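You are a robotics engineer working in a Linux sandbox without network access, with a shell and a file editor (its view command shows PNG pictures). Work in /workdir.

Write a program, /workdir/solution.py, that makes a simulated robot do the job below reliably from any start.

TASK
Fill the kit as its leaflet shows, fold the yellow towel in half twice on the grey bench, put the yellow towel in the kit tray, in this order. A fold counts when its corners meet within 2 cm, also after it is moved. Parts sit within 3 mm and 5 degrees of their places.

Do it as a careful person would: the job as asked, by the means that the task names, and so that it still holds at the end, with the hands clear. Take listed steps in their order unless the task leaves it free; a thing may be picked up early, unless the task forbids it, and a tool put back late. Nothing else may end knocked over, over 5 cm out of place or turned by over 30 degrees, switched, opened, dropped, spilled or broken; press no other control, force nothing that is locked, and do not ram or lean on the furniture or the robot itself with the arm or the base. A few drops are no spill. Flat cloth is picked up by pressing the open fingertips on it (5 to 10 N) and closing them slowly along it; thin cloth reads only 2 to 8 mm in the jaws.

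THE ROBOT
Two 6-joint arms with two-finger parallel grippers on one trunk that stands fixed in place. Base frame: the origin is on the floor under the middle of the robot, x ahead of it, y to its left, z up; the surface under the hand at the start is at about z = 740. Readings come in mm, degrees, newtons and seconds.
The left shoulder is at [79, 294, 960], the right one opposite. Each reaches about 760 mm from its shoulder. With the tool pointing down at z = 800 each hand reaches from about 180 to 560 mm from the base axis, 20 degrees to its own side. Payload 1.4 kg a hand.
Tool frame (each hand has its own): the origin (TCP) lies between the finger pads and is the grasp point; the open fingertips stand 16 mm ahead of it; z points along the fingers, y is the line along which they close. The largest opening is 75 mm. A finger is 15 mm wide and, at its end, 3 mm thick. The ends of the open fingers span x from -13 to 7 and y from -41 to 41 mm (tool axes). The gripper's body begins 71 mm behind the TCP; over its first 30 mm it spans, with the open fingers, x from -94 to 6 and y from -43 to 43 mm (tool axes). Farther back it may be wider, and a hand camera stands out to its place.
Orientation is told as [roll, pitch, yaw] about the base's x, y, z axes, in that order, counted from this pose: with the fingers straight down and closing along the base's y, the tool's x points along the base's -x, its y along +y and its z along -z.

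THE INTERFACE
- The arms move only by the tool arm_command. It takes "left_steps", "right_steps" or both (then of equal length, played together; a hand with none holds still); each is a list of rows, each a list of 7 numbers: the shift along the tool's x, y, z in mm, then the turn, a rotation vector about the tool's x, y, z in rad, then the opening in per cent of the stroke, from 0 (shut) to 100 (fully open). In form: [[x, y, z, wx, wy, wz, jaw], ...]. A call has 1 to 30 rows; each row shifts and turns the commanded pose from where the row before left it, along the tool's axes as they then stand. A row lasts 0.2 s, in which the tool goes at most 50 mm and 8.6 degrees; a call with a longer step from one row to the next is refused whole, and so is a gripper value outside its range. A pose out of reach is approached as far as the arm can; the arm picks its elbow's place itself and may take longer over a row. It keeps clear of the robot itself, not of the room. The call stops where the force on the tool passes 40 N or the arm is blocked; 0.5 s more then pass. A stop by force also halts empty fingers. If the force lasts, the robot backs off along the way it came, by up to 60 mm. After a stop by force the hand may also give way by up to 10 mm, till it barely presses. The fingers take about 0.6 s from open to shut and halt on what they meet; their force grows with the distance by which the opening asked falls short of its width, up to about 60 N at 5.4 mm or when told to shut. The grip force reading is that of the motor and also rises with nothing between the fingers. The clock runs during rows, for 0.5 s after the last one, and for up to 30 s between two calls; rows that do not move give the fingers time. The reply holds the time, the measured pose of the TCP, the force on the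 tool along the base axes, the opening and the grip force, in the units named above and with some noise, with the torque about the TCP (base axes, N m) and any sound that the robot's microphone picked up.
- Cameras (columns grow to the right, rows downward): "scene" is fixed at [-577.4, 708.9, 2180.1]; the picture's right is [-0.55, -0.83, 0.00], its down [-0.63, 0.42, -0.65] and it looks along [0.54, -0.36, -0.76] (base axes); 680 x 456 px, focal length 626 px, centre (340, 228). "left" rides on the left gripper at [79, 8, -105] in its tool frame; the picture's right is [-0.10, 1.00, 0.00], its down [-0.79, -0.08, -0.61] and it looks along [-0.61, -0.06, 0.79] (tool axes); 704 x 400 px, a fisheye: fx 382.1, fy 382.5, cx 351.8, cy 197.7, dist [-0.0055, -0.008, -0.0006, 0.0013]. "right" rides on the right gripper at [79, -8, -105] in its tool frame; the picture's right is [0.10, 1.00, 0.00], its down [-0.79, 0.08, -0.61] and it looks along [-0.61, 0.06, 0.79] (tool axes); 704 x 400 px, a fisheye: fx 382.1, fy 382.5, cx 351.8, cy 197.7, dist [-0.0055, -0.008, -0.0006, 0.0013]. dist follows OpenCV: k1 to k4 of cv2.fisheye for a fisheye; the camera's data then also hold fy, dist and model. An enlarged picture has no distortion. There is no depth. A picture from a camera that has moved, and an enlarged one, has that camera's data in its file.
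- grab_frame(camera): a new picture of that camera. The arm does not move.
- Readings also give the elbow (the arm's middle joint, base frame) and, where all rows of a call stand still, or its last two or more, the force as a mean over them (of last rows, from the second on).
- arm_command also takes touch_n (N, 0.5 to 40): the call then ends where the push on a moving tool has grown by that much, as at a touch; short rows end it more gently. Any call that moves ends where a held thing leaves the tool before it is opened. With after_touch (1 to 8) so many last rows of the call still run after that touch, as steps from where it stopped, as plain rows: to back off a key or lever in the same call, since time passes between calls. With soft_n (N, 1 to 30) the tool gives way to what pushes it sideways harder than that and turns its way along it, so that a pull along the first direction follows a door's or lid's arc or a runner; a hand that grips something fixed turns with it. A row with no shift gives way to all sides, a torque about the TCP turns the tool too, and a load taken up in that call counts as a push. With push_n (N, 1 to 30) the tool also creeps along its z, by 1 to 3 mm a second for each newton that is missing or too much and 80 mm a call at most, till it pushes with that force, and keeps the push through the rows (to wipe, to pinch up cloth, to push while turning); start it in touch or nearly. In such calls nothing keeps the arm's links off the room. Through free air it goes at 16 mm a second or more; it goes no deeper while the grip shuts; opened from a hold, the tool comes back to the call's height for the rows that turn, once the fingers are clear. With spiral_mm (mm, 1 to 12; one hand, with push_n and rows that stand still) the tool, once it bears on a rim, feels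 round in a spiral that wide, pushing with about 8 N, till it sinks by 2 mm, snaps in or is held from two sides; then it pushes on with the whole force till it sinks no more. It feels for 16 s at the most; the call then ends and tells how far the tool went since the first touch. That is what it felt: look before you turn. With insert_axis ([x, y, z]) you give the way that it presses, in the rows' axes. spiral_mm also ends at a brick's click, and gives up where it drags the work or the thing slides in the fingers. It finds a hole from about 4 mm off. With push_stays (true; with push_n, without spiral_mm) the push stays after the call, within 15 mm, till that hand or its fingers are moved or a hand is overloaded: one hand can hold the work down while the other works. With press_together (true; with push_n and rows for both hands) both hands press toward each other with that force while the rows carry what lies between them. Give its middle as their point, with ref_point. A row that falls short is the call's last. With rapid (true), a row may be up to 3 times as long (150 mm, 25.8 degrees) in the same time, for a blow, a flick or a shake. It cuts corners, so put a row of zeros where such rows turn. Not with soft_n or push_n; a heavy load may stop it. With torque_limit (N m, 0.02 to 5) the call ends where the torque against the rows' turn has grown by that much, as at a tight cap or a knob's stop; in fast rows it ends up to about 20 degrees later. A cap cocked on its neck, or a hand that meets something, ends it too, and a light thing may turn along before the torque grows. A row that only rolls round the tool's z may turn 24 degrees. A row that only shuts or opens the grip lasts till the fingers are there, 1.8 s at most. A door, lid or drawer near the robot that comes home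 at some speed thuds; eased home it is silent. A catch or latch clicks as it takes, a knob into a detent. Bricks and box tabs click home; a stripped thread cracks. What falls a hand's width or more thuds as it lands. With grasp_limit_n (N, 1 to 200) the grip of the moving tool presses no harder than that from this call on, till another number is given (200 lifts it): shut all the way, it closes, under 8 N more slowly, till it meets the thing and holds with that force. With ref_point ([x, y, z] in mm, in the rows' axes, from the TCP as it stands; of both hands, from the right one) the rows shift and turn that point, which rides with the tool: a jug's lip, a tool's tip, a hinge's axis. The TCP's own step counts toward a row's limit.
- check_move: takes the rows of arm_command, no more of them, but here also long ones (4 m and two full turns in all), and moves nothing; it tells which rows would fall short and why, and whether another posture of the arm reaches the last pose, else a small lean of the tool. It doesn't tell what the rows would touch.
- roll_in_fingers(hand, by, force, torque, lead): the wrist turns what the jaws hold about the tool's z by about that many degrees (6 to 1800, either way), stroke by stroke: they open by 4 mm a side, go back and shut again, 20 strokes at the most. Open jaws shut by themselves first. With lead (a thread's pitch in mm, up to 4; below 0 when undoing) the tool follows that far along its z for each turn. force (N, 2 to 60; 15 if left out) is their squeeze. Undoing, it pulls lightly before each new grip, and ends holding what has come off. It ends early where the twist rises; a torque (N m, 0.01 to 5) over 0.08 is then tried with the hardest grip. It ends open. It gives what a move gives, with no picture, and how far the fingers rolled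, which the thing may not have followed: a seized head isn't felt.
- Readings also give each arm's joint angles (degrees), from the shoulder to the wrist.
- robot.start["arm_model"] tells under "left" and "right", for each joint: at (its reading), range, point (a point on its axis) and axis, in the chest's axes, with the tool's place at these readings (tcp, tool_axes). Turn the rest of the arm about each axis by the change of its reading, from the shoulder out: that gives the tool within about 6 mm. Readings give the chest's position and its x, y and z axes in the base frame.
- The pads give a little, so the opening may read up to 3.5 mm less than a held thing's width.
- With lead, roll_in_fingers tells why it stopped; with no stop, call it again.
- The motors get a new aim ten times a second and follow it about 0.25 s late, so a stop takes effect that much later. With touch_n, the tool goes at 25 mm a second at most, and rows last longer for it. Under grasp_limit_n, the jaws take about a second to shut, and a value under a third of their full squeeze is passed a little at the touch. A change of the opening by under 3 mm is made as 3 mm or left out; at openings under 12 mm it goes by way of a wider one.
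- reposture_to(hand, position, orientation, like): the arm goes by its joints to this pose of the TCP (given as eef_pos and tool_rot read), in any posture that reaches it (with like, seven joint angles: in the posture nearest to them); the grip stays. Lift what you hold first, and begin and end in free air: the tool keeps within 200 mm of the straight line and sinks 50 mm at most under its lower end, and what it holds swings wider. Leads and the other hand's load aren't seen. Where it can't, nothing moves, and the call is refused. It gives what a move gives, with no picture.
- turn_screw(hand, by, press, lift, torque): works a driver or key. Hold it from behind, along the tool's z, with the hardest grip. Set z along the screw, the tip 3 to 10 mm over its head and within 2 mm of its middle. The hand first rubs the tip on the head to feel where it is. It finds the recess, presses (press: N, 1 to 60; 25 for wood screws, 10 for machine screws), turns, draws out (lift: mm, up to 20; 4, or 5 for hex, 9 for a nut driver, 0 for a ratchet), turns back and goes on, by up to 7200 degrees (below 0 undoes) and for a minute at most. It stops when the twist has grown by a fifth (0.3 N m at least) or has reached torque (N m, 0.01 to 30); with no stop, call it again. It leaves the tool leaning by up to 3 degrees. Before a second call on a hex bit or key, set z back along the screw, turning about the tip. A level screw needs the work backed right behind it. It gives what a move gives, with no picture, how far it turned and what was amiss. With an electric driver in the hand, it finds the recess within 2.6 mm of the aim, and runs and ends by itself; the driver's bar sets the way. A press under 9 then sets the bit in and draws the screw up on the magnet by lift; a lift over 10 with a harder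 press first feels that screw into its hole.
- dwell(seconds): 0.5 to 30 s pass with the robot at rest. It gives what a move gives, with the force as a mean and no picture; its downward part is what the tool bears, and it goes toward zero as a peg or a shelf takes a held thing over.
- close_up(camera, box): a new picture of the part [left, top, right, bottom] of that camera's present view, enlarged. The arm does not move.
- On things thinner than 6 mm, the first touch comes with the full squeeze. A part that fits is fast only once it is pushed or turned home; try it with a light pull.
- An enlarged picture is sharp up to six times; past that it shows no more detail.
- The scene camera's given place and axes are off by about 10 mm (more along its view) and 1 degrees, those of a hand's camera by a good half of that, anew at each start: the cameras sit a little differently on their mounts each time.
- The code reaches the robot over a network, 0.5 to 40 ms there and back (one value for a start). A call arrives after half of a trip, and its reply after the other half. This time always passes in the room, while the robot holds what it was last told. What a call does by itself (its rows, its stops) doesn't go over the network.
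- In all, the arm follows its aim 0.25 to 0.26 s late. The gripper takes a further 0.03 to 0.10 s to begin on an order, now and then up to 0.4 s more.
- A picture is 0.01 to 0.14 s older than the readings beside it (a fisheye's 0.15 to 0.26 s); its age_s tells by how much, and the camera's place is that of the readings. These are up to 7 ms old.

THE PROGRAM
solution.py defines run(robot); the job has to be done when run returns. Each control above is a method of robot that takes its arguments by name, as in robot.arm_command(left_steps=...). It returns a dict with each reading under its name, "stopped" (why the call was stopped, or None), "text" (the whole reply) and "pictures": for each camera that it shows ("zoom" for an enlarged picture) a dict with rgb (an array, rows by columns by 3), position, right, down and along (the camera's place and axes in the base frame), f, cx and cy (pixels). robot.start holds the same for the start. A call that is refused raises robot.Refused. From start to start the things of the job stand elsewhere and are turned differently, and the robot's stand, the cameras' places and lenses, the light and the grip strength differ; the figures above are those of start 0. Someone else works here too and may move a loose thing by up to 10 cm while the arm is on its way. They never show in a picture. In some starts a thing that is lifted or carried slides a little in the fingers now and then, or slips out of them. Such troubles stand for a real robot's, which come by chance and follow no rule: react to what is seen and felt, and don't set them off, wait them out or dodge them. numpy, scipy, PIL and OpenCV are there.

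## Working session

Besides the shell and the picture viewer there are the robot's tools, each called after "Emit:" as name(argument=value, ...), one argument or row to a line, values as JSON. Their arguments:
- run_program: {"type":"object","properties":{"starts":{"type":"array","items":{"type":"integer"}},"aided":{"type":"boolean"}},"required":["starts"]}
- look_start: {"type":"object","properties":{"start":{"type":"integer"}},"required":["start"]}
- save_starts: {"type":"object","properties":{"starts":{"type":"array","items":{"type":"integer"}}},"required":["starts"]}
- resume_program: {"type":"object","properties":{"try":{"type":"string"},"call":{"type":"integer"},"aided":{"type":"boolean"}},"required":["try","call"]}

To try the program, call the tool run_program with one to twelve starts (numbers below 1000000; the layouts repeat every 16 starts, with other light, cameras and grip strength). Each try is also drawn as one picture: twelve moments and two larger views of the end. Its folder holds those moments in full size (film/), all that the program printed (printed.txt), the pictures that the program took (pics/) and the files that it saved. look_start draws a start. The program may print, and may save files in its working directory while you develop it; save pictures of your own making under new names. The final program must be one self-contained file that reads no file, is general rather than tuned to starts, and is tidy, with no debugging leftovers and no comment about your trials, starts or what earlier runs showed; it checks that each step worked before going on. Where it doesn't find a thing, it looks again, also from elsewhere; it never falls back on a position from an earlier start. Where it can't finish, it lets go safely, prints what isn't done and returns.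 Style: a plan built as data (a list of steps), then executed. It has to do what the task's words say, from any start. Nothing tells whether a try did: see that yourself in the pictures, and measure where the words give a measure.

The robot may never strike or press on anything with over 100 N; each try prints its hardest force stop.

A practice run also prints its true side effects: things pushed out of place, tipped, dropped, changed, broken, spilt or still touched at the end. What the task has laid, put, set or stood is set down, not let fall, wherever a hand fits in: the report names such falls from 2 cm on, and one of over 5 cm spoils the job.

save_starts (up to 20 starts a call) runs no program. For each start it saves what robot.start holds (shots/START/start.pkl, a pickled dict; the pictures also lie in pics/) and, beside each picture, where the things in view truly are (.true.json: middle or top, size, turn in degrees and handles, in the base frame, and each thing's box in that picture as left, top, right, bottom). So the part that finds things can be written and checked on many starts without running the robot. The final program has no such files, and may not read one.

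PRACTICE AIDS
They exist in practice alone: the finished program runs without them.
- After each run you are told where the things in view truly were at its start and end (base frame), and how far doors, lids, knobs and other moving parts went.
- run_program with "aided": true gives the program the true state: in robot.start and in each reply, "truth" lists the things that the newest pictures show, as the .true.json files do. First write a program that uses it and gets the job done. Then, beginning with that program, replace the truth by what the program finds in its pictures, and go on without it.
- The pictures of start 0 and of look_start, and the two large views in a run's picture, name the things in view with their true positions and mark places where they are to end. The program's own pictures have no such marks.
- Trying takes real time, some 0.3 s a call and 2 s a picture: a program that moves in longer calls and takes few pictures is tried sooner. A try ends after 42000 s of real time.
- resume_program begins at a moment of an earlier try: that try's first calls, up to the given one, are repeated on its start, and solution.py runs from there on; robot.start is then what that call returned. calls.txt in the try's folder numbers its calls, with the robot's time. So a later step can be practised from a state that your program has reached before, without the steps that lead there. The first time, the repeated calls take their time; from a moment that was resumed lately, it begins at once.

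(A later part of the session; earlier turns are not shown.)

View /workdir/dev/v.png

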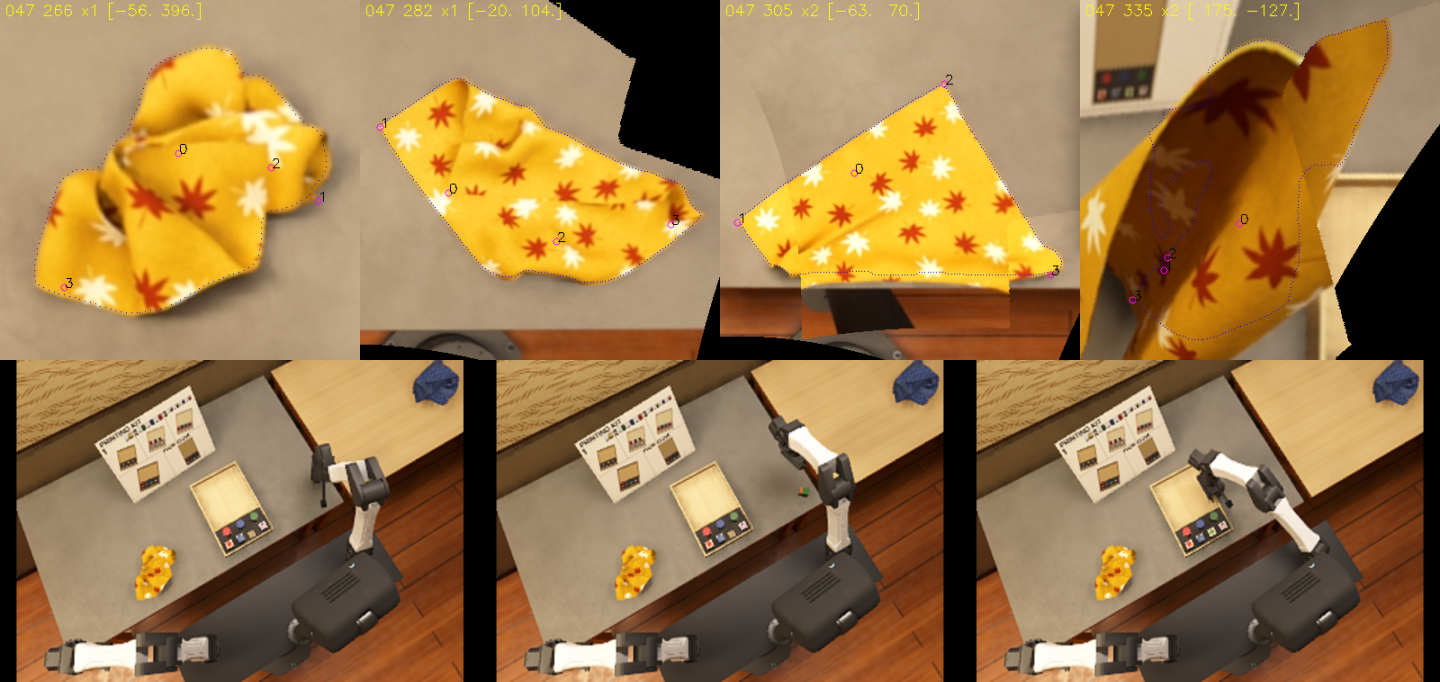

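```bash
cd /workdir; ls; ls src dev; wc -l src/*; cat mk.sh; cat dev/dbg.py; cat dev/m3.py; cat lg.sh
```

```text
__pycache__
dev
lg.sh
mk.sh
pics
rn.sh
runs
rv.sh
shots
solution.py
src
start0
vt.sh
dev:
cal
cal.pkl
chk.pkl
cp
dbg.py
e1.py
e2.py
e3.py
e4.py
e5.py
e6.py
e7.py
ed.py
f1.py
f2.py
h1.py
h2.py
lib0.py
m1.py
m2.py
m3.py
m_left_0.png
m_left_12.png
m_left_4.png
m_left_8.png
m_right_0.png
m_right_12.png
m_right_4.png
m_right_8.png
m_scene_0.png
m_scene_12.png
m_scene_4.png
m_scene_8.png
mask_0_left.png
mask_0_right.png
mask_14_left.png
mask_14_right.png
mask_5_left.png
mask_5_right.png
mask_9_left.png
mask_9_right.png
mo.py
mont.py
p1.py
par.txt
pv.py
r1.py
sol.py
state12.pkl
t1.py
t10.py
t11.py
t2.py
t3.py
t4.py
t5.py
t6.py
t7.py
t8.py
t9.py
v.png
v1.png
vf.py
vis0.py
vs.py

src:
a_base.py
b_tray.py
c_cell.py
d_parts.py
e_leaflet.py
f_kit.py
g_towel.py
h_cloth.py
i_fold.py
  463 src/a_base.py
  158 src/b_tray.py
  191 src/c_cell.py
  272 src/d_parts.py
   81 src/e_leaflet.py
  281 src/f_kit.py
   99 src/g_towel.py
  164 src/h_cloth.py
  169 src/i_fold.py
 1878 total
#!/bin/bash
cd /workdir; cat src/[a-y]_*.py dev/dbg.py "$@" > solution.py; python3 -m py_compile solution.py; cat src/[a-y]_*.py > dev/sol.py; cat >> dev/sol.py <<'F'

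import pickle
np.set_printoptions(precision=1,suppress=True,linewidth=200)
VIEWS=[{}]
def log(*a):print(*a)
def views(run):
    L=pickle.load(open(f'/workdir/runs/{run}/views.pkl','rb'))
    for l in L:
        v=View.__new__(View);v.__dict__.update(l['view']);v.clear=v.clear.astype(np.float32);l['view']=v
    return L
def TT(truth):
    t=truth['kit tray'];return inverse(pose([*t['centre'][:2],740],yawed(t['yaw']+90)))
def _mk(c,d):o=c.__new__(c);o.__dict__.update(d);return o
def _work(d):
    w=_mk(Workplace,d);w.left,w.right=w.arms=[_mk(Arm,{**a,'lens':_mk(View,a['lens'])}) for a in d['arms']];w.orders=[_mk(Part,o) for o in d['orders']]
    w.parts={w.orders[i]:_mk(Part,p) for i,p in d['parts'].items()};w.filled={w.orders[i] for i in d['filled']};w.towel=d['towel'] and _mk(Shape,d['towel']);return w
def cp(run,n):return _work(pickle.load(open(f'/workdir/runs/{run}/cp{n}.pkl','rb'))['w'])
def say(*a):pass
F

import pickle, time
np.set_printoptions(precision=1,suppress=True,linewidth=200)
_T0=time.time()
def log(*a):
    import re
    t=' '.join(map(str,a));t=re.sub(r'np\.\w+|array|, dtype=\w+|[()]','',t);t=re.sub(r'(\.\d\d)\d+',r'\1',t);t=re.sub(r' +',' ',t).replace('[ ','[').replace(' ]',']')
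    with open('out.txt','a') as f:print(f'{getattr(Rig,"n",0)}:',t,file=f)
_call=Rig.call;Rig.n=0;SETTLE=[];Rig.truth={};VIEWS=[]
def _dcall(self,control,**k):
    r=_call(self,control,**k);Rig.n+=1;self.last=r
    for t in r.get('truth') or []:
        if 'centre' in t:Rig.truth[t['name']]=t
    if r.get('stopped') and 'touch' not in str(r['stopped']):log('STOP',r['stopped'])
    if 'out of reach' in r.get('text',''):log('REACH',[l[:11]+l[56:190] for l in r['text'].split('\n') if 'out of reach' in l])
    return r
Rig.call=_dcall
_look=Rig.look
def _dlook(self,arm,at=None):
    v=_look(self,arm,at);d=dict(v.__dict__);d['clear']=(v.clear>0);VIEWS.append(dict(view=d,n=Rig.n,hand=arm.hand,tool=arm.tool,width=arm.width,truth=dict(Rig.truth),tag=getattr(self,'tag','')));return v
Rig.look=_dlook
def save_state(w,f='state.pkl'):
    pickle.dump(dict(arms=[(a.rough_stand,a.errors) for a in w.arms],truth=Rig.truth,extra={k:v for k,v in w.__dict__.items() if k in('tray','leaflet','bench')}),open(f,'wb'))
def save_views():pickle.dump(VIEWS,open('views.pkl','wb'))
def load_state(w,S):
    for a,(r,e) in zip(w.arms,S['arms']):a.rough_stand=r;a.set_errors(e);a.calibrated=True
    w.__dict__.update(S['extra']);Rig.truth.update(S['truth'])
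def TT():
    t=Rig.truth['kit tray'];return inverse(pose([*t['centre'][:2],740],yawed(t['yaw']+90)))
import traceback
def guarded(f):
    def run(robot):
        try:f(robot)
        except Failure as e:log('FAILURE',e)
        except Exception:open('out.txt','a').write(traceback.format_exc()[-900:])
        finally:save_views();log('real time',round(time.time()-_T0))
    return run

import os,hashlib
def startup(robot):
    w=Workplace(robot);key=hashlib.md5(robot.start['pictures']['scene']['rgb'][::40,::40].tobytes()[:0]+repr((robot.start['pictures']['scene']['position'],robot.start['left_eef_pos'])).encode()).hexdigest()[:8];f=f'/workdir/dev/cal/{key}.pkl'
    if os.path.exists(f):
        load_state(w,pickle.load(open(f,'rb')));w.set_jaws({a:0 for a in w.arms});w.park(w.left)
    else:
        find_tray(w)
        for h in HANDS:calibrate_arm(w,h)
        save_state(w,f)
    return w
def C():return apply(Rig.T0,Rig.truth['yellow towel']['own_corners']).round().astype(int) if 'yellow towel' in Rig.truth else np.zeros(0)
def say(w,t,extra=None):log(t,*[(a.width,round(apply(a.tool,[0,0,16])[2])) for a in w.arms],C().tolist() if extra is None else list(extra.values()))
def _key(r):return '/workdir/dev/cp/%.1f_%.0f_%.0f.pkl'%(r['clock'],*[np.round(sum(r[h+'_eef_pos'])/5) for h in HANDS])
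def checkpoint(w,k,name):
    r=w.call('dwell',seconds=.5);rb=w.robot;w.robot=None
    import io,sys
    S=dict(w=_plain(w),n=Rig.n,k=k,truth=Rig.truth,T0=getattr(Rig,'T0',None),pos=r['left_eef_pos']+r['right_eef_pos']);pickle.dump(S,open(_key(r),'wb'));pickle.dump(S,open(f'cp{Rig.n}.pkl','wb'));w.robot=rb;log('CP next',k,name,'t',r['clock'],round(time.time()-_T0))
def _plain(w):
    d=dict(w.__dict__);d.pop('last',0);d.pop('left');d.pop('right');d['arms']=[{**a.__dict__,'lens':a.lens.__dict__} for a in w.arms]
    d['orders']=[o.__dict__ for o in w.orders];d['parts']={w.orders.index(o):p.__dict__ for o,p in w.parts.items()};d['filled']=[w.orders.index(o) for o in w.filled];d['towel']=w.towel and w.towel.__dict__;return d
def _mk(c,d):o=c.__new__(c);o.__dict__.update(d);return o
def _work(d):
    w=_mk(Workplace,d);w.left,w.right=w.arms=[_mk(Arm,{**a,'lens':_mk(View,a['lens'])}) for a in d['arms']];w.orders=[_mk(Part,o) for o in d['orders']]
    w.parts={w.orders[i]:_mk(Part,p) for i,p in d['parts'].items()};w.filled={w.orders[i] for i in d['filled']};w.towel=d['towel'] and _mk(Shape,d['towel']);return w
def restore(robot):
    import glob
    r=robot.start
    if r['clock']==0:
        Rig.truth.update({t['name']:t for t in r.get('truth') or [] if 'centre' in t})
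        w=startup(robot)
        if Rig.truth:Rig.T0=TT()
        return w,0
    L=[pickle.load(open(f,'rb')) for f in glob.glob('/workdir/dev/cp/*.pkl') if abs(float(f.split('/')[-1].split('_')[0])-r['clock'])<.35]
    S=min(L,key=lambda S:length(np.subtract(S['pos'],r['left_eef_pos']+r['right_eef_pos'])));w=_work(S['w']);w.robot=robot;Rig.n=S['n'];Rig.truth.update(S['truth']);Rig.T0=S['T0'];return w,S['k']
def steps(robot,L,first=None):
    w,k=restore(robot)
    for i in range(k if first is None else first,len(L)):
        f,*a=L[i] if isinstance(L[i],tuple) else (L[i],)
        f(w,*a);checkpoint(w,i+1,f.__name__)
    return w
KIT=[find_leaflet,read_leaflet,find_parts,(fill_pockets,'jar'),(fill_pockets,'stamp'),make_room,find_towel]
@guarded
def run(robot):steps(robot,KIT+[spread_once]*4+[fold_once,fold_again,fetch_tray,stow_towel])
#!/bin/bash
cd /workdir; for r in $(ls runs | tail -${1:-1}); do [ ${1:-1} -gt 1 ] && echo "== $r"; grep -v -E " hold |seated|plan seats|True \[.?., .?., .?., 0|'jar'| down 1|CP next [1-4] ${2:+|$2}" runs/$r/out.txt | cut -c1-${3:-190}; done
```

```bash
cd /workdir; cat src/a_base.py
```

```text
"""Fill the printing kit, fold the yellow towel twice and lay it in the kit tray.

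Lengths are in mm. Places are given in the bench frame: its origin lies on the bench under the
middle of the tray as first found, x points to the tray's empty bay, y to the left and z up.
"""
import copy
import itertools
from dataclasses import dataclass

import cv2
import numpy as np
from scipy import ndimage
from scipy.optimize import least_squares, linear_sum_assignment
from scipy.spatial.transform import Rotation

HANDS = ("left", "right")
BENCH_HEIGHT = 740.0
STROKE = 75.0
FINGERTIP = 16.0
UP = np.array([0.0, 0.0, 1.0])
FINGERS_DOWN = np.diag([-1.0, 1.0, -1.0])


class Failure(Exception):
    """A step that could not be done."""


# ---------------------------------------------------------------- geometry

def turn(vector):
    return Rotation.from_rotvec(vector).as_matrix()


def turn_vector(matrix):
    return Rotation.from_matrix(matrix).as_rotvec()


def yawed(degrees):
    return turn(np.radians(degrees) * UP)


def pose(position, axes=np.eye(3)):
    result = np.zeros(np.broadcast_shapes(np.shape(position)[:-1], axes.shape[:-2]) + (4, 4))
    result[..., :3, :3], result[..., :3, 3], result[..., 3, 3] = axes, position, 1
    return result


def twist(values):
    """The pose made of a shift and a rotation vector in degrees."""
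    return pose(values[:3], turn(np.radians(values[3:])))


def inverse(frame):
    return np.linalg.inv(frame)


def apply(frame, points):
    return np.asarray(points, float) @ frame[:3, :3].T + frame[:3, 3]


def apply_each(frames, points):
    return points @ np.swapaxes(frames[..., :3, :3], -1, -2) + frames[..., None, :3, 3]


def shifted(frame, shift):
    return pose(shift) @ frame


def at_height(frame, z):
    return shifted(frame, (z - frame[2, 3]) * UP)


def blend(first, second, share):
    axes = first[:3, :3] @ turn(share * turn_vector(first[:3, :3].T @ second[:3, :3]))
    return pose(first[:3, 3] + share * (second[:3, 3] - first[:3, 3]), axes)


def gap(first, second):
    """Distance and angle (degrees) between two poses."""
    step = inverse(first) @ second
    return length(step[:3, 3]), np.degrees(length(turn_vector(step[:3, :3])))


def length(vector):
    return np.linalg.norm(vector, axis=-1)


def unit(vector):
    return vector / (length(vector)[..., None] + 1e-12)


def outside(*excesses):
    """Distance from a box, given how far a point lies beyond each pair of its faces."""
    excess = np.stack(np.broadcast_arrays(*excesses), -1)
    return length(np.maximum(excess, 0)) + np.minimum(excess.max(-1), 0)


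def left_of(vector):
    return np.stack([-vector[..., 1], vector[..., 0]], -1)


def heading(vector):
    return np.degrees(np.arctan2(vector[..., 1], vector[..., 0]))


def toward(degrees):
    return np.stack([np.cos(np.radians(degrees)), np.sin(np.radians(degrees))], -1)


def wrapped(degrees, period=360):
    return (degrees + period / 2) % period - period / 2


def raised(xy, z=0.0):
    xy = np.asarray(xy, float)[..., :2]
    return np.concatenate([xy, np.full(xy.shape[:-1] + (1,), z)], -1)


def levelled(frame):
    """The frame as it would stand upright on the bench."""
    return pose(raised(frame[:3, 3]), yawed(heading(frame[:3, 0])))


def grid(low, high, step):
    xs, ys = (np.arange(a, b + step / 2, step) for a, b in zip(low, high))
    return np.stack(np.meshgrid(xs, ys, indexing="ij"), -1)


def hand_axes(yaw, lean=0.0, roll=0.0):
    """Fingers down, closing across `yaw`; they lean toward `yaw` and roll toward its left."""
    angles = np.stack(np.broadcast_arrays(yaw, roll, np.negative(lean)), -1)
    return Rotation.from_euler("ZXY", angles, degrees=True).as_matrix() @ FINGERS_DOWN


# ---------------------------------------------------------------- cameras

def sample(image, pixels):
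    pixels = np.asarray(pixels, np.float32)
    rows = pixels.reshape(-1, 1, 2) if pixels.ndim == 2 else pixels
    values = cv2.remap(image, rows[..., 0], rows[..., 1], cv2.INTER_LINEAR)
    return values[:, 0] if pixels.ndim == 2 else values


def gripper_hulls(opening, back=58):
    """Corner points of both fingers and of their rail, in the tool frame."""
    inner = opening / 2
    finger = np.array([[7, inner, 16], [7, inner + 3, 16], [-13, inner, 16], [-13, inner + 3, 16],
                       [7, inner, -52], [7, inner + 28, -52], [-back, inner, -52], [-back, inner + 28, -52]])
    half = max(inner + 28, 45)
    rail = np.array(list(itertools.product((7, -94), np.linspace(-half, half, 5), (-56, -100))))
    return [finger, finger * [1, -1, 1], rail]


class View:
    """A picture with its lens and its camera's pose."""

    def __init__(self, picture, frame=None):
        axes = np.array([picture["right"], picture["down"], picture["along"]]).T
        self.read_frame = pose(picture["position"], turn(turn_vector(axes)))
        self.frame = self.read_frame if frame is None else frame
        self.rgb = np.asarray(picture["rgb"], np.uint8)
        self.size = np.array(self.rgb.shape[1::-1])
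        self.focal = np.array([picture["f"], picture.get("fy", picture["f"])])
        self.centre = np.array([picture["cx"], picture["cy"]]) - 0.5
        self.fisheye = np.r_[picture["dist"][::-1], 1] if picture.get("model") == "fisheye" else None
        self.clear = np.ones(self.rgb.shape[:2], np.float32)

    @property
    def eye(self):
        return self.frame[:3, 3]

    def pixels(self, local):
        """Pixels of points given in the camera's own axes."""
        if self.fisheye is None:
            return local[..., :2] / np.maximum(local[..., 2:], 1.0) * self.focal + self.centre
        angle = np.arctan2(length(local[..., :2]), local[..., 2])[..., None]
        return unit(local[..., :2]) * angle * np.polyval(self.fisheye, angle ** 2) * self.focal + self.centre

    def project(self, points):
        return self.pixels(apply(inverse(self.frame), points))

    def rays(self, pixels):
        flat = (np.asarray(pixels, float) - self.centre) / self.focal
        radius = length(flat)[..., None]
        angle = np.arctan(radius)
        for _ in range(0 if self.fisheye is None else 6):
            angle = radius / np.polyval(self.fisheye, angle ** 2)
        return np.concatenate([unit(flat) * np.sin(angle), np.cos(angle)], -1) @ self.frame[:3, :3].T

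    def onto(self, pixels, z):
        rays = self.rays(pixels)
        return self.eye + rays * (z - self.eye[2]) / np.minimum(rays[..., 2:], -1e-3)

    def hide(self, points, margin):
        """Mark the outline of these points as hidden."""
        hull = cv2.convexHull(np.clip(self.project(points), -9000, 9000).astype(np.int32))
        cv2.fillConvexPoly(self.clear, hull, 0)
        cv2.polylines(self.clear, [hull], True, 0, max(1, int(2 * margin)))

    def colours(self, points):
        """The colour seen at each point, and whether the point is in plain view."""
        pixels = self.project(points)
        return sample(self.rgb, pixels), sample(self.clear, pixels) > 0.99


# ---------------------------------------------------------------- arms

class Arm:
    """Kinematics of one arm, with the errors of its readings as learnt from its camera.

    Angles are those of the six moving joints in radians, counted from a straight, level arm.
    """

    JOINTS = [0, 1, 3, 4, 5, 6]
    # Expected size of the errors: stand (mm, degrees), joints 2 to 6, camera mount, sag.
    ERROR_SIZE = np.array([60, 60, 4, 0.5, 0.5, 10, 0.5, 0.7, 3, 3, 3, 6, 6, 6, 0.5, 0.5, 0.5,
                           0.4, 0.4, 0.4, 0.3])
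    USUAL_SAG = np.array([0.4, -0.2, 0.9, 0.4])
    STIFFNESS = np.array([80, 80, 80, 10, 10, 10]) * 1000.0
    FRICTION = np.radians([0.15, 0.4, 0.35, 0.28, 0.1, 0.2])
    # Balls (tool frame x, y, z, radius) that the robot keeps off its own body.
    GUARD = np.array([[x, side * y, z, radius] for side in (-1, 1) for x, y, z, radius in (
        (-9, 3, 4, 32), (-80, 27, -65, 27), (-5, 35, -58, 21), (91, 9, -127, 12), (-45, 0, -168, 35))])

    def __init__(self, hand, start):
        model = start["arm_model"][hand]
        chest = np.array(start["chest position"])
        points = np.array(model["point"])[self.JOINTS] + chest
        tool = pose(model["tcp"] + chest, turn(turn_vector(np.array(model["tool_axes"]).T)))
        wrist = points[5] + tool[:3, 2] * ((points[4] - points[5]) @ tool[:3, 2])
        self.hand = hand
        self.pivot = raised(points[0], points[1][2])
        self.links = length(np.diff([self.pivot, *points[1:4], wrist], axis=0))
        self.wrist = apply(inverse(tool), wrist)
        mirrored = -np.sign(model["axis"][0][2])
        travel = np.radians(np.array(model["range"]).T - model["at"])[:, self.JOINTS]
        self.limits = self.inverse_kinematics(tool) + np.sort(travel * [mirrored, 1, 1, 1, mirrored, mirrored], 0)
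        self.lens = View(start["pictures"][hand])
        self.jaw = STROKE
        self.note(start)
        self.forget_command()
        self.read_mount = inverse(self.read_tool) @ self.lens.read_frame
        self.rough_stand = pose(-BENCH_HEIGHT * UP)
        self.set_errors(np.zeros(len(self.ERROR_SIZE)))
        self.calibrated = False

    def note(self, reply):
        if self.hand + "_eef_pos" in reply:
            axes = Rotation.from_euler("xyz", reply[self.hand + "_tool_rot"], degrees=True).as_matrix()
            self.read_tool = pose(reply[self.hand + "_eef_pos"], axes @ FINGERS_DOWN)
            self.width = reply[self.hand + "_width"]

    def forget_command(self):
        self.command, self.lead = self.read_tool, np.zeros(6)

    def rows_through(self, tools, openings):
        """Command rows through these poses, one each; every joint is led by as much as friction holds it back."""
        commands, last = [self.command], self.inverse_kinematics(self.command) - self.lead
        for angles in self.allowed(self.angles_for(np.array(tools))):
            self.lead, last = np.clip(self.lead + 4 * (angles - last), -self.FRICTION, self.FRICTION), angles
            commands.append(self.forward_kinematics(angles + self.lead))
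        self.command = commands[-1]
        steps = inverse(commands[:-1]) @ commands[1:]
        jaws = np.broadcast_to(openings, len(tools)) * 100 / STROKE
        rows = np.c_[steps[:, :3, 3], turn_vector(steps[:, :3, :3]), np.clip(jaws, 0, 100)]
        return np.where(abs(rows) < 1e-8, 0, rows)

    def set_errors(self, errors):
        self.errors = errors
        self.stand = self.rough_stand @ pose(self.pivot) @ twist(errors[:6]) @ pose(-self.pivot)
        self.offsets = np.radians(np.r_[0, errors[6:11]])
        self.mount = self.read_mount @ twist(errors[11:17])
        self.sag = np.radians(self.USUAL_SAG + errors[17:])

    def inverse_kinematics(self, tool):
        wrist = tool[..., :3, :3] @ self.wrist + tool[..., :3, 3] - self.pivot
        azimuth = np.arctan2(wrist[..., 1], wrist[..., 0])
        axes = turn(-azimuth[..., None] * UP) @ tool[..., :3, :3] @ FINGERS_DOWN
        pitch = np.arctan2(axes[..., 0, 2], axes[..., 2, 2]) + np.pi / 2
        offset, upper, fore, hand = self.links
        out = length(wrist[..., :2]) - offset - hand * np.cos(pitch)
        down = -wrist[..., 2] - hand * np.sin(pitch)
        elbow = np.arccos(np.clip((out ** 2 + down ** 2 - upper ** 2 - fore ** 2) / (2 * upper * fore), -1, 1))
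        shoulder = np.arctan2(down, out) - np.arctan2(fore * np.sin(elbow), upper + fore * np.cos(elbow))
        return np.stack([-azimuth, shoulder, elbow, pitch - shoulder - elbow,
                         -np.arcsin(np.clip(axes[..., 1, 2], -1, 1)),
                         np.arctan2(axes[..., 1, 0], axes[..., 1, 1])], -1)

    def forward_kinematics(self, angles):
        slopes = np.cumsum(angles[..., 1:4], -1)
        out, down = self.links[0] + np.cos(slopes) @ self.links[1:], np.sin(slopes) @ self.links[1:]
        wrist = np.stack([out * np.cos(angles[..., 0]), -out * np.sin(angles[..., 0]), -down], -1)
        hand = Rotation.from_euler("YXZ", np.concatenate([slopes[..., 2:] - np.pi / 2, angles[..., 4:]], -1))
        axes = turn(-angles[..., :1] * UP) @ hand.as_matrix() @ FINGERS_DOWN
        return pose(self.pivot + wrist - axes @ self.wrist, axes)

    def deviation(self, angles):
        """True joint angles less the read ones."""
        levers = np.cos(np.cumsum(angles[..., 1:4], -1))
        side, pitch = angles[..., 4], angles[..., 1:4].sum(-1)
        loads = np.stack([levers @ [1, 0.7, 0.3] - 1, levers[..., 1:] @ [1, 0.4] - 1,
                          levers[..., 2] * (0.4 + 0.6 * np.cos(side)), -np.sin(side) * np.sin(pitch)], -1)
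        result = np.zeros_like(angles) + self.offsets
        result[..., 1:5] += self.sag * loads
        return result

    def true_pose(self, read_tool):
        angles = self.inverse_kinematics(read_tool)
        return self.stand @ self.forward_kinematics(angles + self.deviation(angles))

    def angles_for(self, tool):
        """The joint readings at which the tool truly has this pose."""
        angles = self.inverse_kinematics(inverse(self.stand) @ tool)
        return angles - self.deviation(angles - self.deviation(angles))

    def allowed(self, angles):
        """The nearest angles that keep off the joints' ends and off a stretched elbow."""
        return np.clip(angles, self.limits[0] + np.radians([1, 1, 22, 1, 1, 1]), self.limits[1] - np.radians(1))

    def slack(self, tool):
        """Degrees left to the nearest joint limit or to a stretched elbow; negative out of reach."""
        angles = self.angles_for(np.asarray(tool))
        room = np.minimum(angles - self.limits[0], self.limits[1] - angles).min(-1)
        return np.degrees(np.minimum(room, angles[..., 2] - np.radians(16)))

    def body_room(self, tool):
        """Distance of the hand from the robot's own platform, shoulders and mast."""
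        x, y, z = np.moveaxis(apply_each(inverse(self.stand) @ tool, self.GUARD[:, :3]), -1, 0)
        platform = outside(x - 158, abs(y) - 432, abs(z - 828) - 33)
        shoulders = outside(np.hypot(x - 60, abs(y) - 300) - 55, abs(z - 920) - 60)
        return (np.min([platform, shoulders, np.hypot(x, y) - 60], 0) - self.GUARD[:, 3]).min(-1)

    def preloaded(self, tool, force):
        """The pose to aim at so that the fingertips, held at `tool`, exert this force."""
        angles = self.angles_for(tool)
        tips = self.true_pose(self.forward_kinematics(angles + 1e-4 * np.eye(7, 6))) @ [0, 0, FINGERTIP, 1]
        torques = (tips[:6, :3] - tips[6, :3]) @ force / 1e-4
        return self.true_pose(self.forward_kinematics(angles + torques / self.STIFFNESS))

    @property
    def tool(self):
        return self.true_pose(self.read_tool)

    @property
    def aim(self):
        """Where the tool was last sent."""
        return self.true_pose(self.forward_kinematics(self.inverse_kinematics(self.command) - self.lead))

    @property
    def shoulder(self):
        return apply(self.stand, self.pivot)

    def bearing(self, point):
        return heading(np.asarray(point)[..., :2] - self.shoulder[:2])

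    def outline(self, opening):
        """Points on the outside of the hand and its camera, in the tool frame."""
        camera = self.mount[:3, 3] + np.array(list(itertools.product((-18, 22), (-20, 20), (-24, 8))))
        wrist = self.wrist + np.array(list(itertools.product((-55, 55), (-55, 55), (0,))))
        return np.vstack(gripper_hulls(opening) + [camera, wrist])

    def joint_path(self, tools):
        """Poses a row apart that lead through these poses with the joints turning evenly."""
        corners = self.allowed(self.angles_for(np.array(tools)))
        angles = np.vstack([np.linspace(*ends, 200) for ends in zip(corners, corners[1:])])
        fine = self.true_pose(self.forward_kinematics(angles))
        steps = inverse(fine[:-1]) @ fine[1:]
        effort = np.cumsum(np.maximum(length(steps[:, :3, 3]) / 38, length(turn_vector(steps[:, :3, :3])) / 0.11))
        return fine[1:][np.searchsorted(effort, np.linspace(0, effort[-1], int(effort[-1]) + 2)[1:])]

    def calibrate(self, sightings):
        """Fit the errors to pairs of read and true camera poses; returns each pair's misfit."""
        read, true = (np.array(frames) for frames in zip(*sightings))
        if len(sightings) == 1:
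            self.rough_stand = levelled(true[0]) @ inverse(levelled(read[0])) @ pose(-BENCH_HEIGHT * UP)
        ahead = pose([0, 0, 220])

        def misfits(errors):
            self.set_errors(errors)
            off = inverse(true @ ahead) @ self.true_pose(read @ inverse(self.read_mount)) @ self.mount @ ahead
            return np.c_[off[:, :3, 3] / 0.5, np.degrees(turn_vector(off[:, :3, :3])) / 0.15]

        def residuals(errors):
            return np.r_[misfits(errors).ravel(), errors / self.ERROR_SIZE]

        best = least_squares(residuals, self.errors, x_scale=self.ERROR_SIZE, method="lm", ftol=1e-4)
        return np.sqrt(np.mean(misfits(best.x) ** 2, 1))


class Rig:
    """Moves the arms and takes pictures, all in the bench frame."""

    def __init__(self, robot):
        self.robot = robot
        self.left, self.right = self.arms = [Arm(hand, robot.start) for hand in HANDS]

    def call(self, control, **arguments):
        reply = getattr(self.robot, control)(**arguments)
        for arm in self.arms:
            arm.note(reply)
        return reply

    def play(self, rows, **options):
        """Send rows for one or both arms; returns why they were stopped, if they were."""
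        stopped, astray = None, set()
        for first in range(0, max(map(len, rows.values())), 30):
            part = {arm: np.asarray(values[first:first + 30], float) for arm, values in rows.items()}
            steps = {arm.hand + "_steps": values.tolist() for arm, values in part.items()}
            reply = self.call("arm_command", **steps, **options)
            stopped = reply["stopped"]
            for arm, values in part.items():
                arm.jaw = values[-1, 6] * STROKE / 100
                if stopped or f"{arm.hand} hand out of reach" in reply["text"]:
                    astray.add(arm)
            if stopped:
                break
        for arm in astray:
            arm.forget_command()
        return stopped

    def move(self, paths, step=39.0, rest=0, **options):
        """Take each arm in straight lines through its poses, the arms keeping time."""
        corners = {arm: [arm.aim, *path] for arm, path in paths.items()}
        fine = {arm: [] for arm in paths}
        for k in range(max(map(len, paths.values()))):
            spans = np.array([gap(*path[k:k + 2]) for path in corners.values()])
            count = max(1, int(np.ceil((spans / [step, 6.5]).max())))
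            for arm, path in corners.items():
                fine[arm] += [blend(*path[k:k + 2], (i + 1) / count) for i in range(count)]
        return self.play({arm: arm.rows_through(path + path[-1:] * rest, arm.jaw) for arm, path in fine.items()},
                         **options)

    def settle(self, goals, tolerance=1.5, tries=3):
        """Make up for what friction leaves undone."""
        for _ in range(tries):
            misses = {arm: (goal - arm.tool)[:3, 3] for arm, goal in goals.items()}
            SETTLE.append(round(float(max(map(length, misses.values()))), 1))
            if max(map(length, misses.values())) <= tolerance:
                return
            self.move({arm: [shifted(arm.aim, 0.7 * miss)] for arm, miss in misses.items()}, step=3, rest=1)

    def set_jaws(self, openings, **options):
        self.play({arm: [[0] * 6 + [100 * opening / STROKE]] * 2 for arm, opening in openings.items()}, **options)

    def bear_down(self, arms, newtons):
        """Press on what the hands touch with this force."""
        self.move({arm: [arm.preloaded(arm.tool, -newtons * UP)] for arm in arms}, step=6, rest=1)

    def look(self, arm, at=None):
        """A picture from the hand's camera, enlarged round the points `at` if given."""
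        if at is None:
            picture = self.call("grab_frame", camera=arm.hand)["pictures"][arm.hand]
        else:
            pixels = arm.lens.pixels(apply(inverse(arm.tool @ arm.mount), at))
            low = np.clip(pixels.min(0), 0, arm.lens.size - 40)
            high = np.clip(pixels.max(0), low + 40, arm.lens.size)
            box = [int(value) for value in (*low, *high)]
            picture = self.call("close_up", camera=arm.hand, box=box)["pictures"]["zoom"]
        view = View(picture)
        view.frame = arm.tool @ arm.mount @ inverse(arm.read_tool @ arm.read_mount) @ view.read_frame
        for hull in gripper_hulls(arm.width):
            view.hide(apply(arm.tool, hull), view.focal[0] * (0.02 if arm.calibrated else 0.06))
        return view
```

```bash
cd /workdir; cat src/g_towel.py src/h_cloth.py
```

```text
# ---------------------------------------------------------------- seeing the towel

TOWEL_SIDE = 320.0
CELL = 2.0


class Shape:
    """The towel's outline on the bench: points a cell apart, running anticlockwise."""

    def __init__(self, mask, origin):
        contours = cv2.findContours(np.uint8(mask), cv2.RETR_EXTERNAL, cv2.CHAIN_APPROX_NONE)[0]
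        contour = max(contours, key=cv2.contourArea)
        points = ndimage.gaussian_filter1d(origin + CELL * contour[:, 0, ::-1], 1.2, 0, mode="wrap")
        run = np.cumsum(length(points - np.roll(points, 1, 0)))
        self.points = np.stack([np.interp(np.arange(0, run[-1], CELL), run, axis, period=run[-1])
                                for axis in points.T], 1)
        self.area = cv2.contourArea(contour) * CELL ** 2

    def depth(self, point):
        """How far a point lies inside the outline."""
        return cv2.pointPolygonTest(np.float32(self.points), tuple(map(float, point[:2])), True)

    def corners(self):
        """The outline's corners: the place of each, its angle and the heading that halves it."""
        def chord(first, last):
            return np.roll(self.points, -last, 0) - np.roll(self.points, -first, 0)

        bend = wrapped(heading(chord(0, 14)) - heading(chord(-14, 0)))
        angle = 180 - wrapped(heading(chord(3, 24)) - heading(chord(-24, -3)))
        peaks = np.flatnonzero((bend > 28) & (bend == ndimage.maximum_filter1d(bend, 25, mode="wrap")))
        return [(self.points[k], angle[k], heading(chord(3, 24))[k] + angle[k] / 2) for k in peaks]

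    def rectangle(self):
        """The rectangle along the outline's sides: its frame, its size and how far the outline strays from it."""
        middle, size, yaw = cv2.minAreaRect(np.float32(self.points))

        def strays(values):
            x, y, _ = apply(inverse(pose(raised(values[:2]), yawed(values[2]))), raised(self.points)).T
            return outside(abs(x) - values[3] / 2, abs(y) - values[4] / 2)

        size = size if round((yaw - wrapped(yaw, 90)) / 90) % 2 == 0 else size[::-1]
        best = least_squares(strays, [*middle, wrapped(yaw, 90), *size], loss="cauchy", f_scale=2.0).x
        return pose(raised(best[:2]), yawed(best[2])), best[3:], abs(strays(best)).max()


def local_mean(values, mask, spread):
    weights = cv2.GaussianBlur(np.float32(mask), (0, 0), spread / CELL)
    return cv2.GaussianBlur(np.float32(values * mask), (0, 0), spread / CELL) / (weights + 1e-9)


def towel_cells(work, view, cells):
    """Which cells of the bench this picture shows, and which of them the towel covers."""
    view.hide(tray_box(work.tray), 3)
    for order, frame in known_frames(work, None).items():
        view.hide(body_points(order.kind, frame, 3), 2)
    pixels = view.project(cells)
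    colours = sample(balanced(view), pixels)
    seen = (sample(view.clear, pixels) > 0.99) & (unit(view.eye - cells)[..., 2] > 0.55)
    seen &= work.leaflet_room(cells) > 4
    dyed = cv2.morphologyEx(np.uint8(seen & (length(chroma(colours)) > 0.42)), cv2.MORPH_OPEN, np.ones((2, 2))) > 0
    away = ndimage.distance_transform_edt(~dyed) * CELL
    red = colours[..., 0]
    cloth, bench = local_mean(red, dyed, 16), local_mean(red, seen & (away > 12), 20)
    white = seen & (away < 22) & (red > np.maximum((cloth + bench) / 2, 1.15 * bench))
    return seen, dyed | white


def see_towel(work, expected):
    """Look at the towel from above, starting at the expected points, till all its outline is seen."""
    work.park(work.right)
    cells = raised(grid(*BENCH + [[4], [-4]], CELL))
    open_bench = (work.leaflet_room(cells) > 12) & (work.tray_room(cells) > 20)
    covered, bare = np.zeros((2, *cells.shape[:2]), bool)
    wanted, mask = raised(expected), covered
    for _ in range(8):
        wanted = wanted[work.random.permutation(len(wanted))[:80]]
        if not work.face(work.left, wanted, border=14, within=650, steepness=0.72).any() and mask.any():
            break
        work.tag = 'towel'
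        seen, cloth = towel_cells(work, work.look(work.left), cells)
        covered, bare = covered | cloth, bare | seen & ~cloth
        mask = ndimage.binary_fill_holes(ndimage.binary_closing(covered & ~bare, iterations=2))
        labels, count = ndimage.label(ndimage.binary_opening(mask, iterations=2))
        sizes = np.bincount(labels.ravel(), minlength=2)[1:] * CELL ** 2
        mask = (labels == np.argmax(sizes) + 1) & (sizes.max() > 2500)
        unknown = open_bench & ~covered & ~bare
        if mask.any():
            away = ndimage.distance_transform_edt(~mask) * CELL
            if (unknown & ~mask & (away < 7)).sum() < 10:
                break
            unknown &= away < 70
        wanted = cells[unknown]
    if not mask.any():
        raise Failure("the towel is nowhere to be seen")
    work.towel = Shape(mask, cells[0, 0, :2])
    VIEWS[-1].update(shape=work.towel.points)
    return work.towel


# ---------------------------------------------------------------- handling cloth

PINCH_FORCE = 7.0
# Turns of a hand about the axes of a hanger, those that disturb the cloth least coming first.
NUDGES = turn(np.radians(sorted(itertools.product(range(-72, 73, 6), repeat=3),
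                                key=lambda angles: length(np.multiply(angles, [1, 0.3, 1.3])))))


def tip_pose(place, axes):
    """The hand's pose with the lowest edge of its fingertips at this place."""
    drop = np.minimum(axes[..., 2, 0] * 7, axes[..., 2, 0] * -13)
    return pose(place - FINGERTIP * axes[..., 2] - drop[..., None] * UP, axes)


def hand_room(work, arm, tools, opening=20.0):
    """How freely the hand can take each pose; negative where it cannot."""
    room = np.minimum(arm.slack(tools) - 2, arm.body_room(tools) - 8)
    shape = hand_points(arm, opening)
    points, margin = apply_each(tools[room > 0], shape), np.where(shape[:, 2] > -20, -10, 8)
    rooms = [points[..., 2] - margin, work.leaflet_room(points) - 10, work.tray_room(points) - margin / 2,
             parts_room(work, points, None) - 4]
    room[room > 0] = np.minimum(room[room > 0], np.min(rooms, (0, 2), initial=10))
    return room


def own_side(tools, bar, side):
    """How far a hand keeps to its own side of the middle of the bar that two hands form."""
    across = apply_each(inverse(bar) @ tools, Arm.GUARD[:, :3])[..., 1]
    return (side * across - Arm.GUARD[:, 3]).min(-1) + 5 if side else np.inf


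def eased(work, arm, tool, bar=np.eye(4), side=0):
    """The pose nearest to this one that the hand can take with its fingertips in the same place."""
    for count in (1, 400, len(NUDGES)):
        axes = bar[:3, :3] @ NUDGES[:count] @ bar[:3, :3].T @ tool[:3, :3]
        tools = pose(apply(tool, FINGERTIP * UP), axes) @ pose(-FINGERTIP * UP)
        room = np.minimum(hand_room(work, arm, tools), own_side(tools, bar, side) + 3)
        if (room > 0).any():
            return tools[np.argmax(room > 0)]
    return tools[np.argmax(room)]


def best_pinch(work, arm, place, axis, play, bar, side):
    """The best pose for a pinch that closes within `play` degrees of the heading `axis`, and its merit."""
    flip, slew, lean = (values.ravel() for values in
                        np.meshgrid([-90, 90], np.arange(-play, play + 1, 10), np.arange(-21, 55, 3)))
    tools = tip_pose(place, hand_axes(axis + flip + slew, lean))
    room = np.minimum(hand_room(work, arm, tools, 55), arm.slack(shifted(tools, 40 * UP)))
    merit = np.minimum(room, 6) - 0.12 * abs(lean) - 0.2 * abs(slew) - 1.5 * abs(arm.angles_for(tools)[:, 5])
    merit += 2 * side * tools[:, :3, 0] @ bar[:3, 1]
    merit[np.minimum(room, own_side(tools, bar, side)) <= 0] = -np.inf
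    return tools[np.argmax(merit)], merit.max()


def plan_pinch(work, places, axis, play=0):
    """The best hands and poses for pinches at one or two places on the bench, or None."""
    places = raised(places)
    bar = pose(places.mean(0), yawed(heading(places[0] - places[-1]) - 90))
    best, most = None, -np.inf
    for arms in itertools.permutations(work.arms, len(places)):
        uncrossed = unit(places[0] - places[-1]) @ unit(arms[0].shoulder - arms[-1].shoulder)
        tools, merits = zip(*(best_pinch(work, arm, place, axis, play, bar, side * (len(places) - 1))
                              for arm, place, side in zip(arms, places, (1, -1))))
        if uncrossed > -0.3 and sum(merits) > most:
            best, most = dict(zip(arms, tools)), sum(merits)
    return best


def has_cloth(arm):
    return arm.width > 0.6


def pinch(work, tools, opening):
    """Press the open fingertips on the cloth and gather it; returns whether every hand has got some."""
    for arm in work.arms:
        if arm not in tools:
            work.park(arm)
    for arm in work.arms:
        if arm in tools:
            arm.jaw = opening
            aside = 45 * unit((arm.shoulder - tools[arm][:3, 3]) * [1, 1, 0]) * (len(tools) - 1)
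            work.swing(arm, eased(work, arm, shifted(tools[arm], aside + 70 * UP)), 120)
    work.move({arm: [shifted(tool, 55 * UP), shifted(tool, 12 * UP)] for arm, tool in tools.items()}, step=20, rest=1)
    work.move({arm: [shifted(tool, UP)] for arm, tool in tools.items()}, step=6)
    work.bear_down(tools, PINCH_FORCE)
    say(work, 'pressed', {a: apply(a.tool, 16 * UP) - apply(t, 16 * UP) for a, t in tools.items()})
    close_jaws(work, tools, np.linspace(opening, 20, 7)[1:])
    work.bear_down(tools, 0)
    close_jaws(work, tools, [14, 8, 0, 0])
    say(work, 'shut')
    return all(map(has_cloth, tools))


def close_jaws(work, arms, openings):
    work.play({arm: [[0] * 6 + [100 * opening / STROKE] for opening in openings] for arm in arms}, grasp_limit_n=200)


class Hanger:
    """The hands that hold the cloth, moved as one rigid bar.

    The bar's frame lies midway between the fingertips, with y along the bar; the cloth trails along x.
    """

    def __init__(self, work, arms, trailing):
        tips = [apply(arm.tool, FINGERTIP * UP) for arm in arms]
        if len(tips) == 2:
            trailing += wrapped(heading(tips[0] - tips[1]) + 90 - trailing, 180)
        self.work = work
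        self.frame = pose(raised(np.mean(tips, 0)), yawed(trailing))
        self.hands = {arm: inverse(self.frame) @ arm.tool for arm in arms}
        self.sides = {arm: np.sign(round(apply(hand, FINGERTIP * UP)[1])) for arm, hand in self.hands.items()}

    @property
    def place(self):
        return self.frame[:2, 3]

    @property
    def loaded(self):
        return all(map(has_cloth, self.hands))

    def go(self, frames, step=25.0, rest=0):
        """Carry the bar through these frames; after a stop it goes on from where it has got to."""
        paths = {arm: [eased(self.work, arm, frame @ hand, frame, self.sides[arm]) for frame in frames]
                 for arm, hand in self.hands.items()}
        for _ in range(3):
            if not self.work.move(paths, step, rest):
                break
            reached = np.argmin(sum(length((np.array(path) - arm.tool)[:, :3, 3]) for arm, path in paths.items()))
            paths = {arm: path[reached:] for arm, path in paths.items()}
        self.frame = frames[-1]

    def widen(self, distance):
        self.hands = {arm: shifted(hand, [0, self.sides[arm] * distance / 2, 0]) for arm, hand in self.hands.items()}

    def tighten(self):
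        """Draw the hands apart till the cloth holds them back; returns how far apart they are then."""
        for _ in range(10):
            self.widen(24)
            self.go([self.frame], 6, 1)
            asked, span = (length(np.subtract(*(apply(tool, FINGERTIP * UP) for tool in tools)))
                           for tools in (self.hands.values(), [arm.tool for arm in self.hands]))
            if asked - span > 11 or not self.loaded:
                break
        log('taut', asked, span)
        self.widen(span - asked - 3)
        return span

    def lay(self, end, hang, run_up=np.inf):
        """Lay the cloth, which hangs that far down, on what is under the frame `end`, and let go there."""
        stations = [(min(1.07 * hang + 25, run_up), hang + 25, 0), (min(1.07 * hang, run_up - 15), 0.97 * hang, 0),
                    (0.8 * hang, 0.8 * hang, 0), (0.47 * hang, 0.47 * hang + 5, 10), (20, 28, 30), (0, 10, 35)]
        frames = [end @ twist([x, 0, z, 0, -tilt, 0]) for x, z, tilt in stations]
        self.go(frames[:1], rest=3)
        say(self.work, 'hung')
        self.go(frames[1:], rest=1)
        held = self.loaded
        self.work.set_jaws({arm: 22 for arm in self.hands})
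        self.go([end @ twist([-22, 0, 55, 0, -30, 0])], 15)
        self.widen(90)
        self.go([end @ twist([-10, 0, 110, 0, -10, 0])])
        say(self.work, 'laid')
        return held
```

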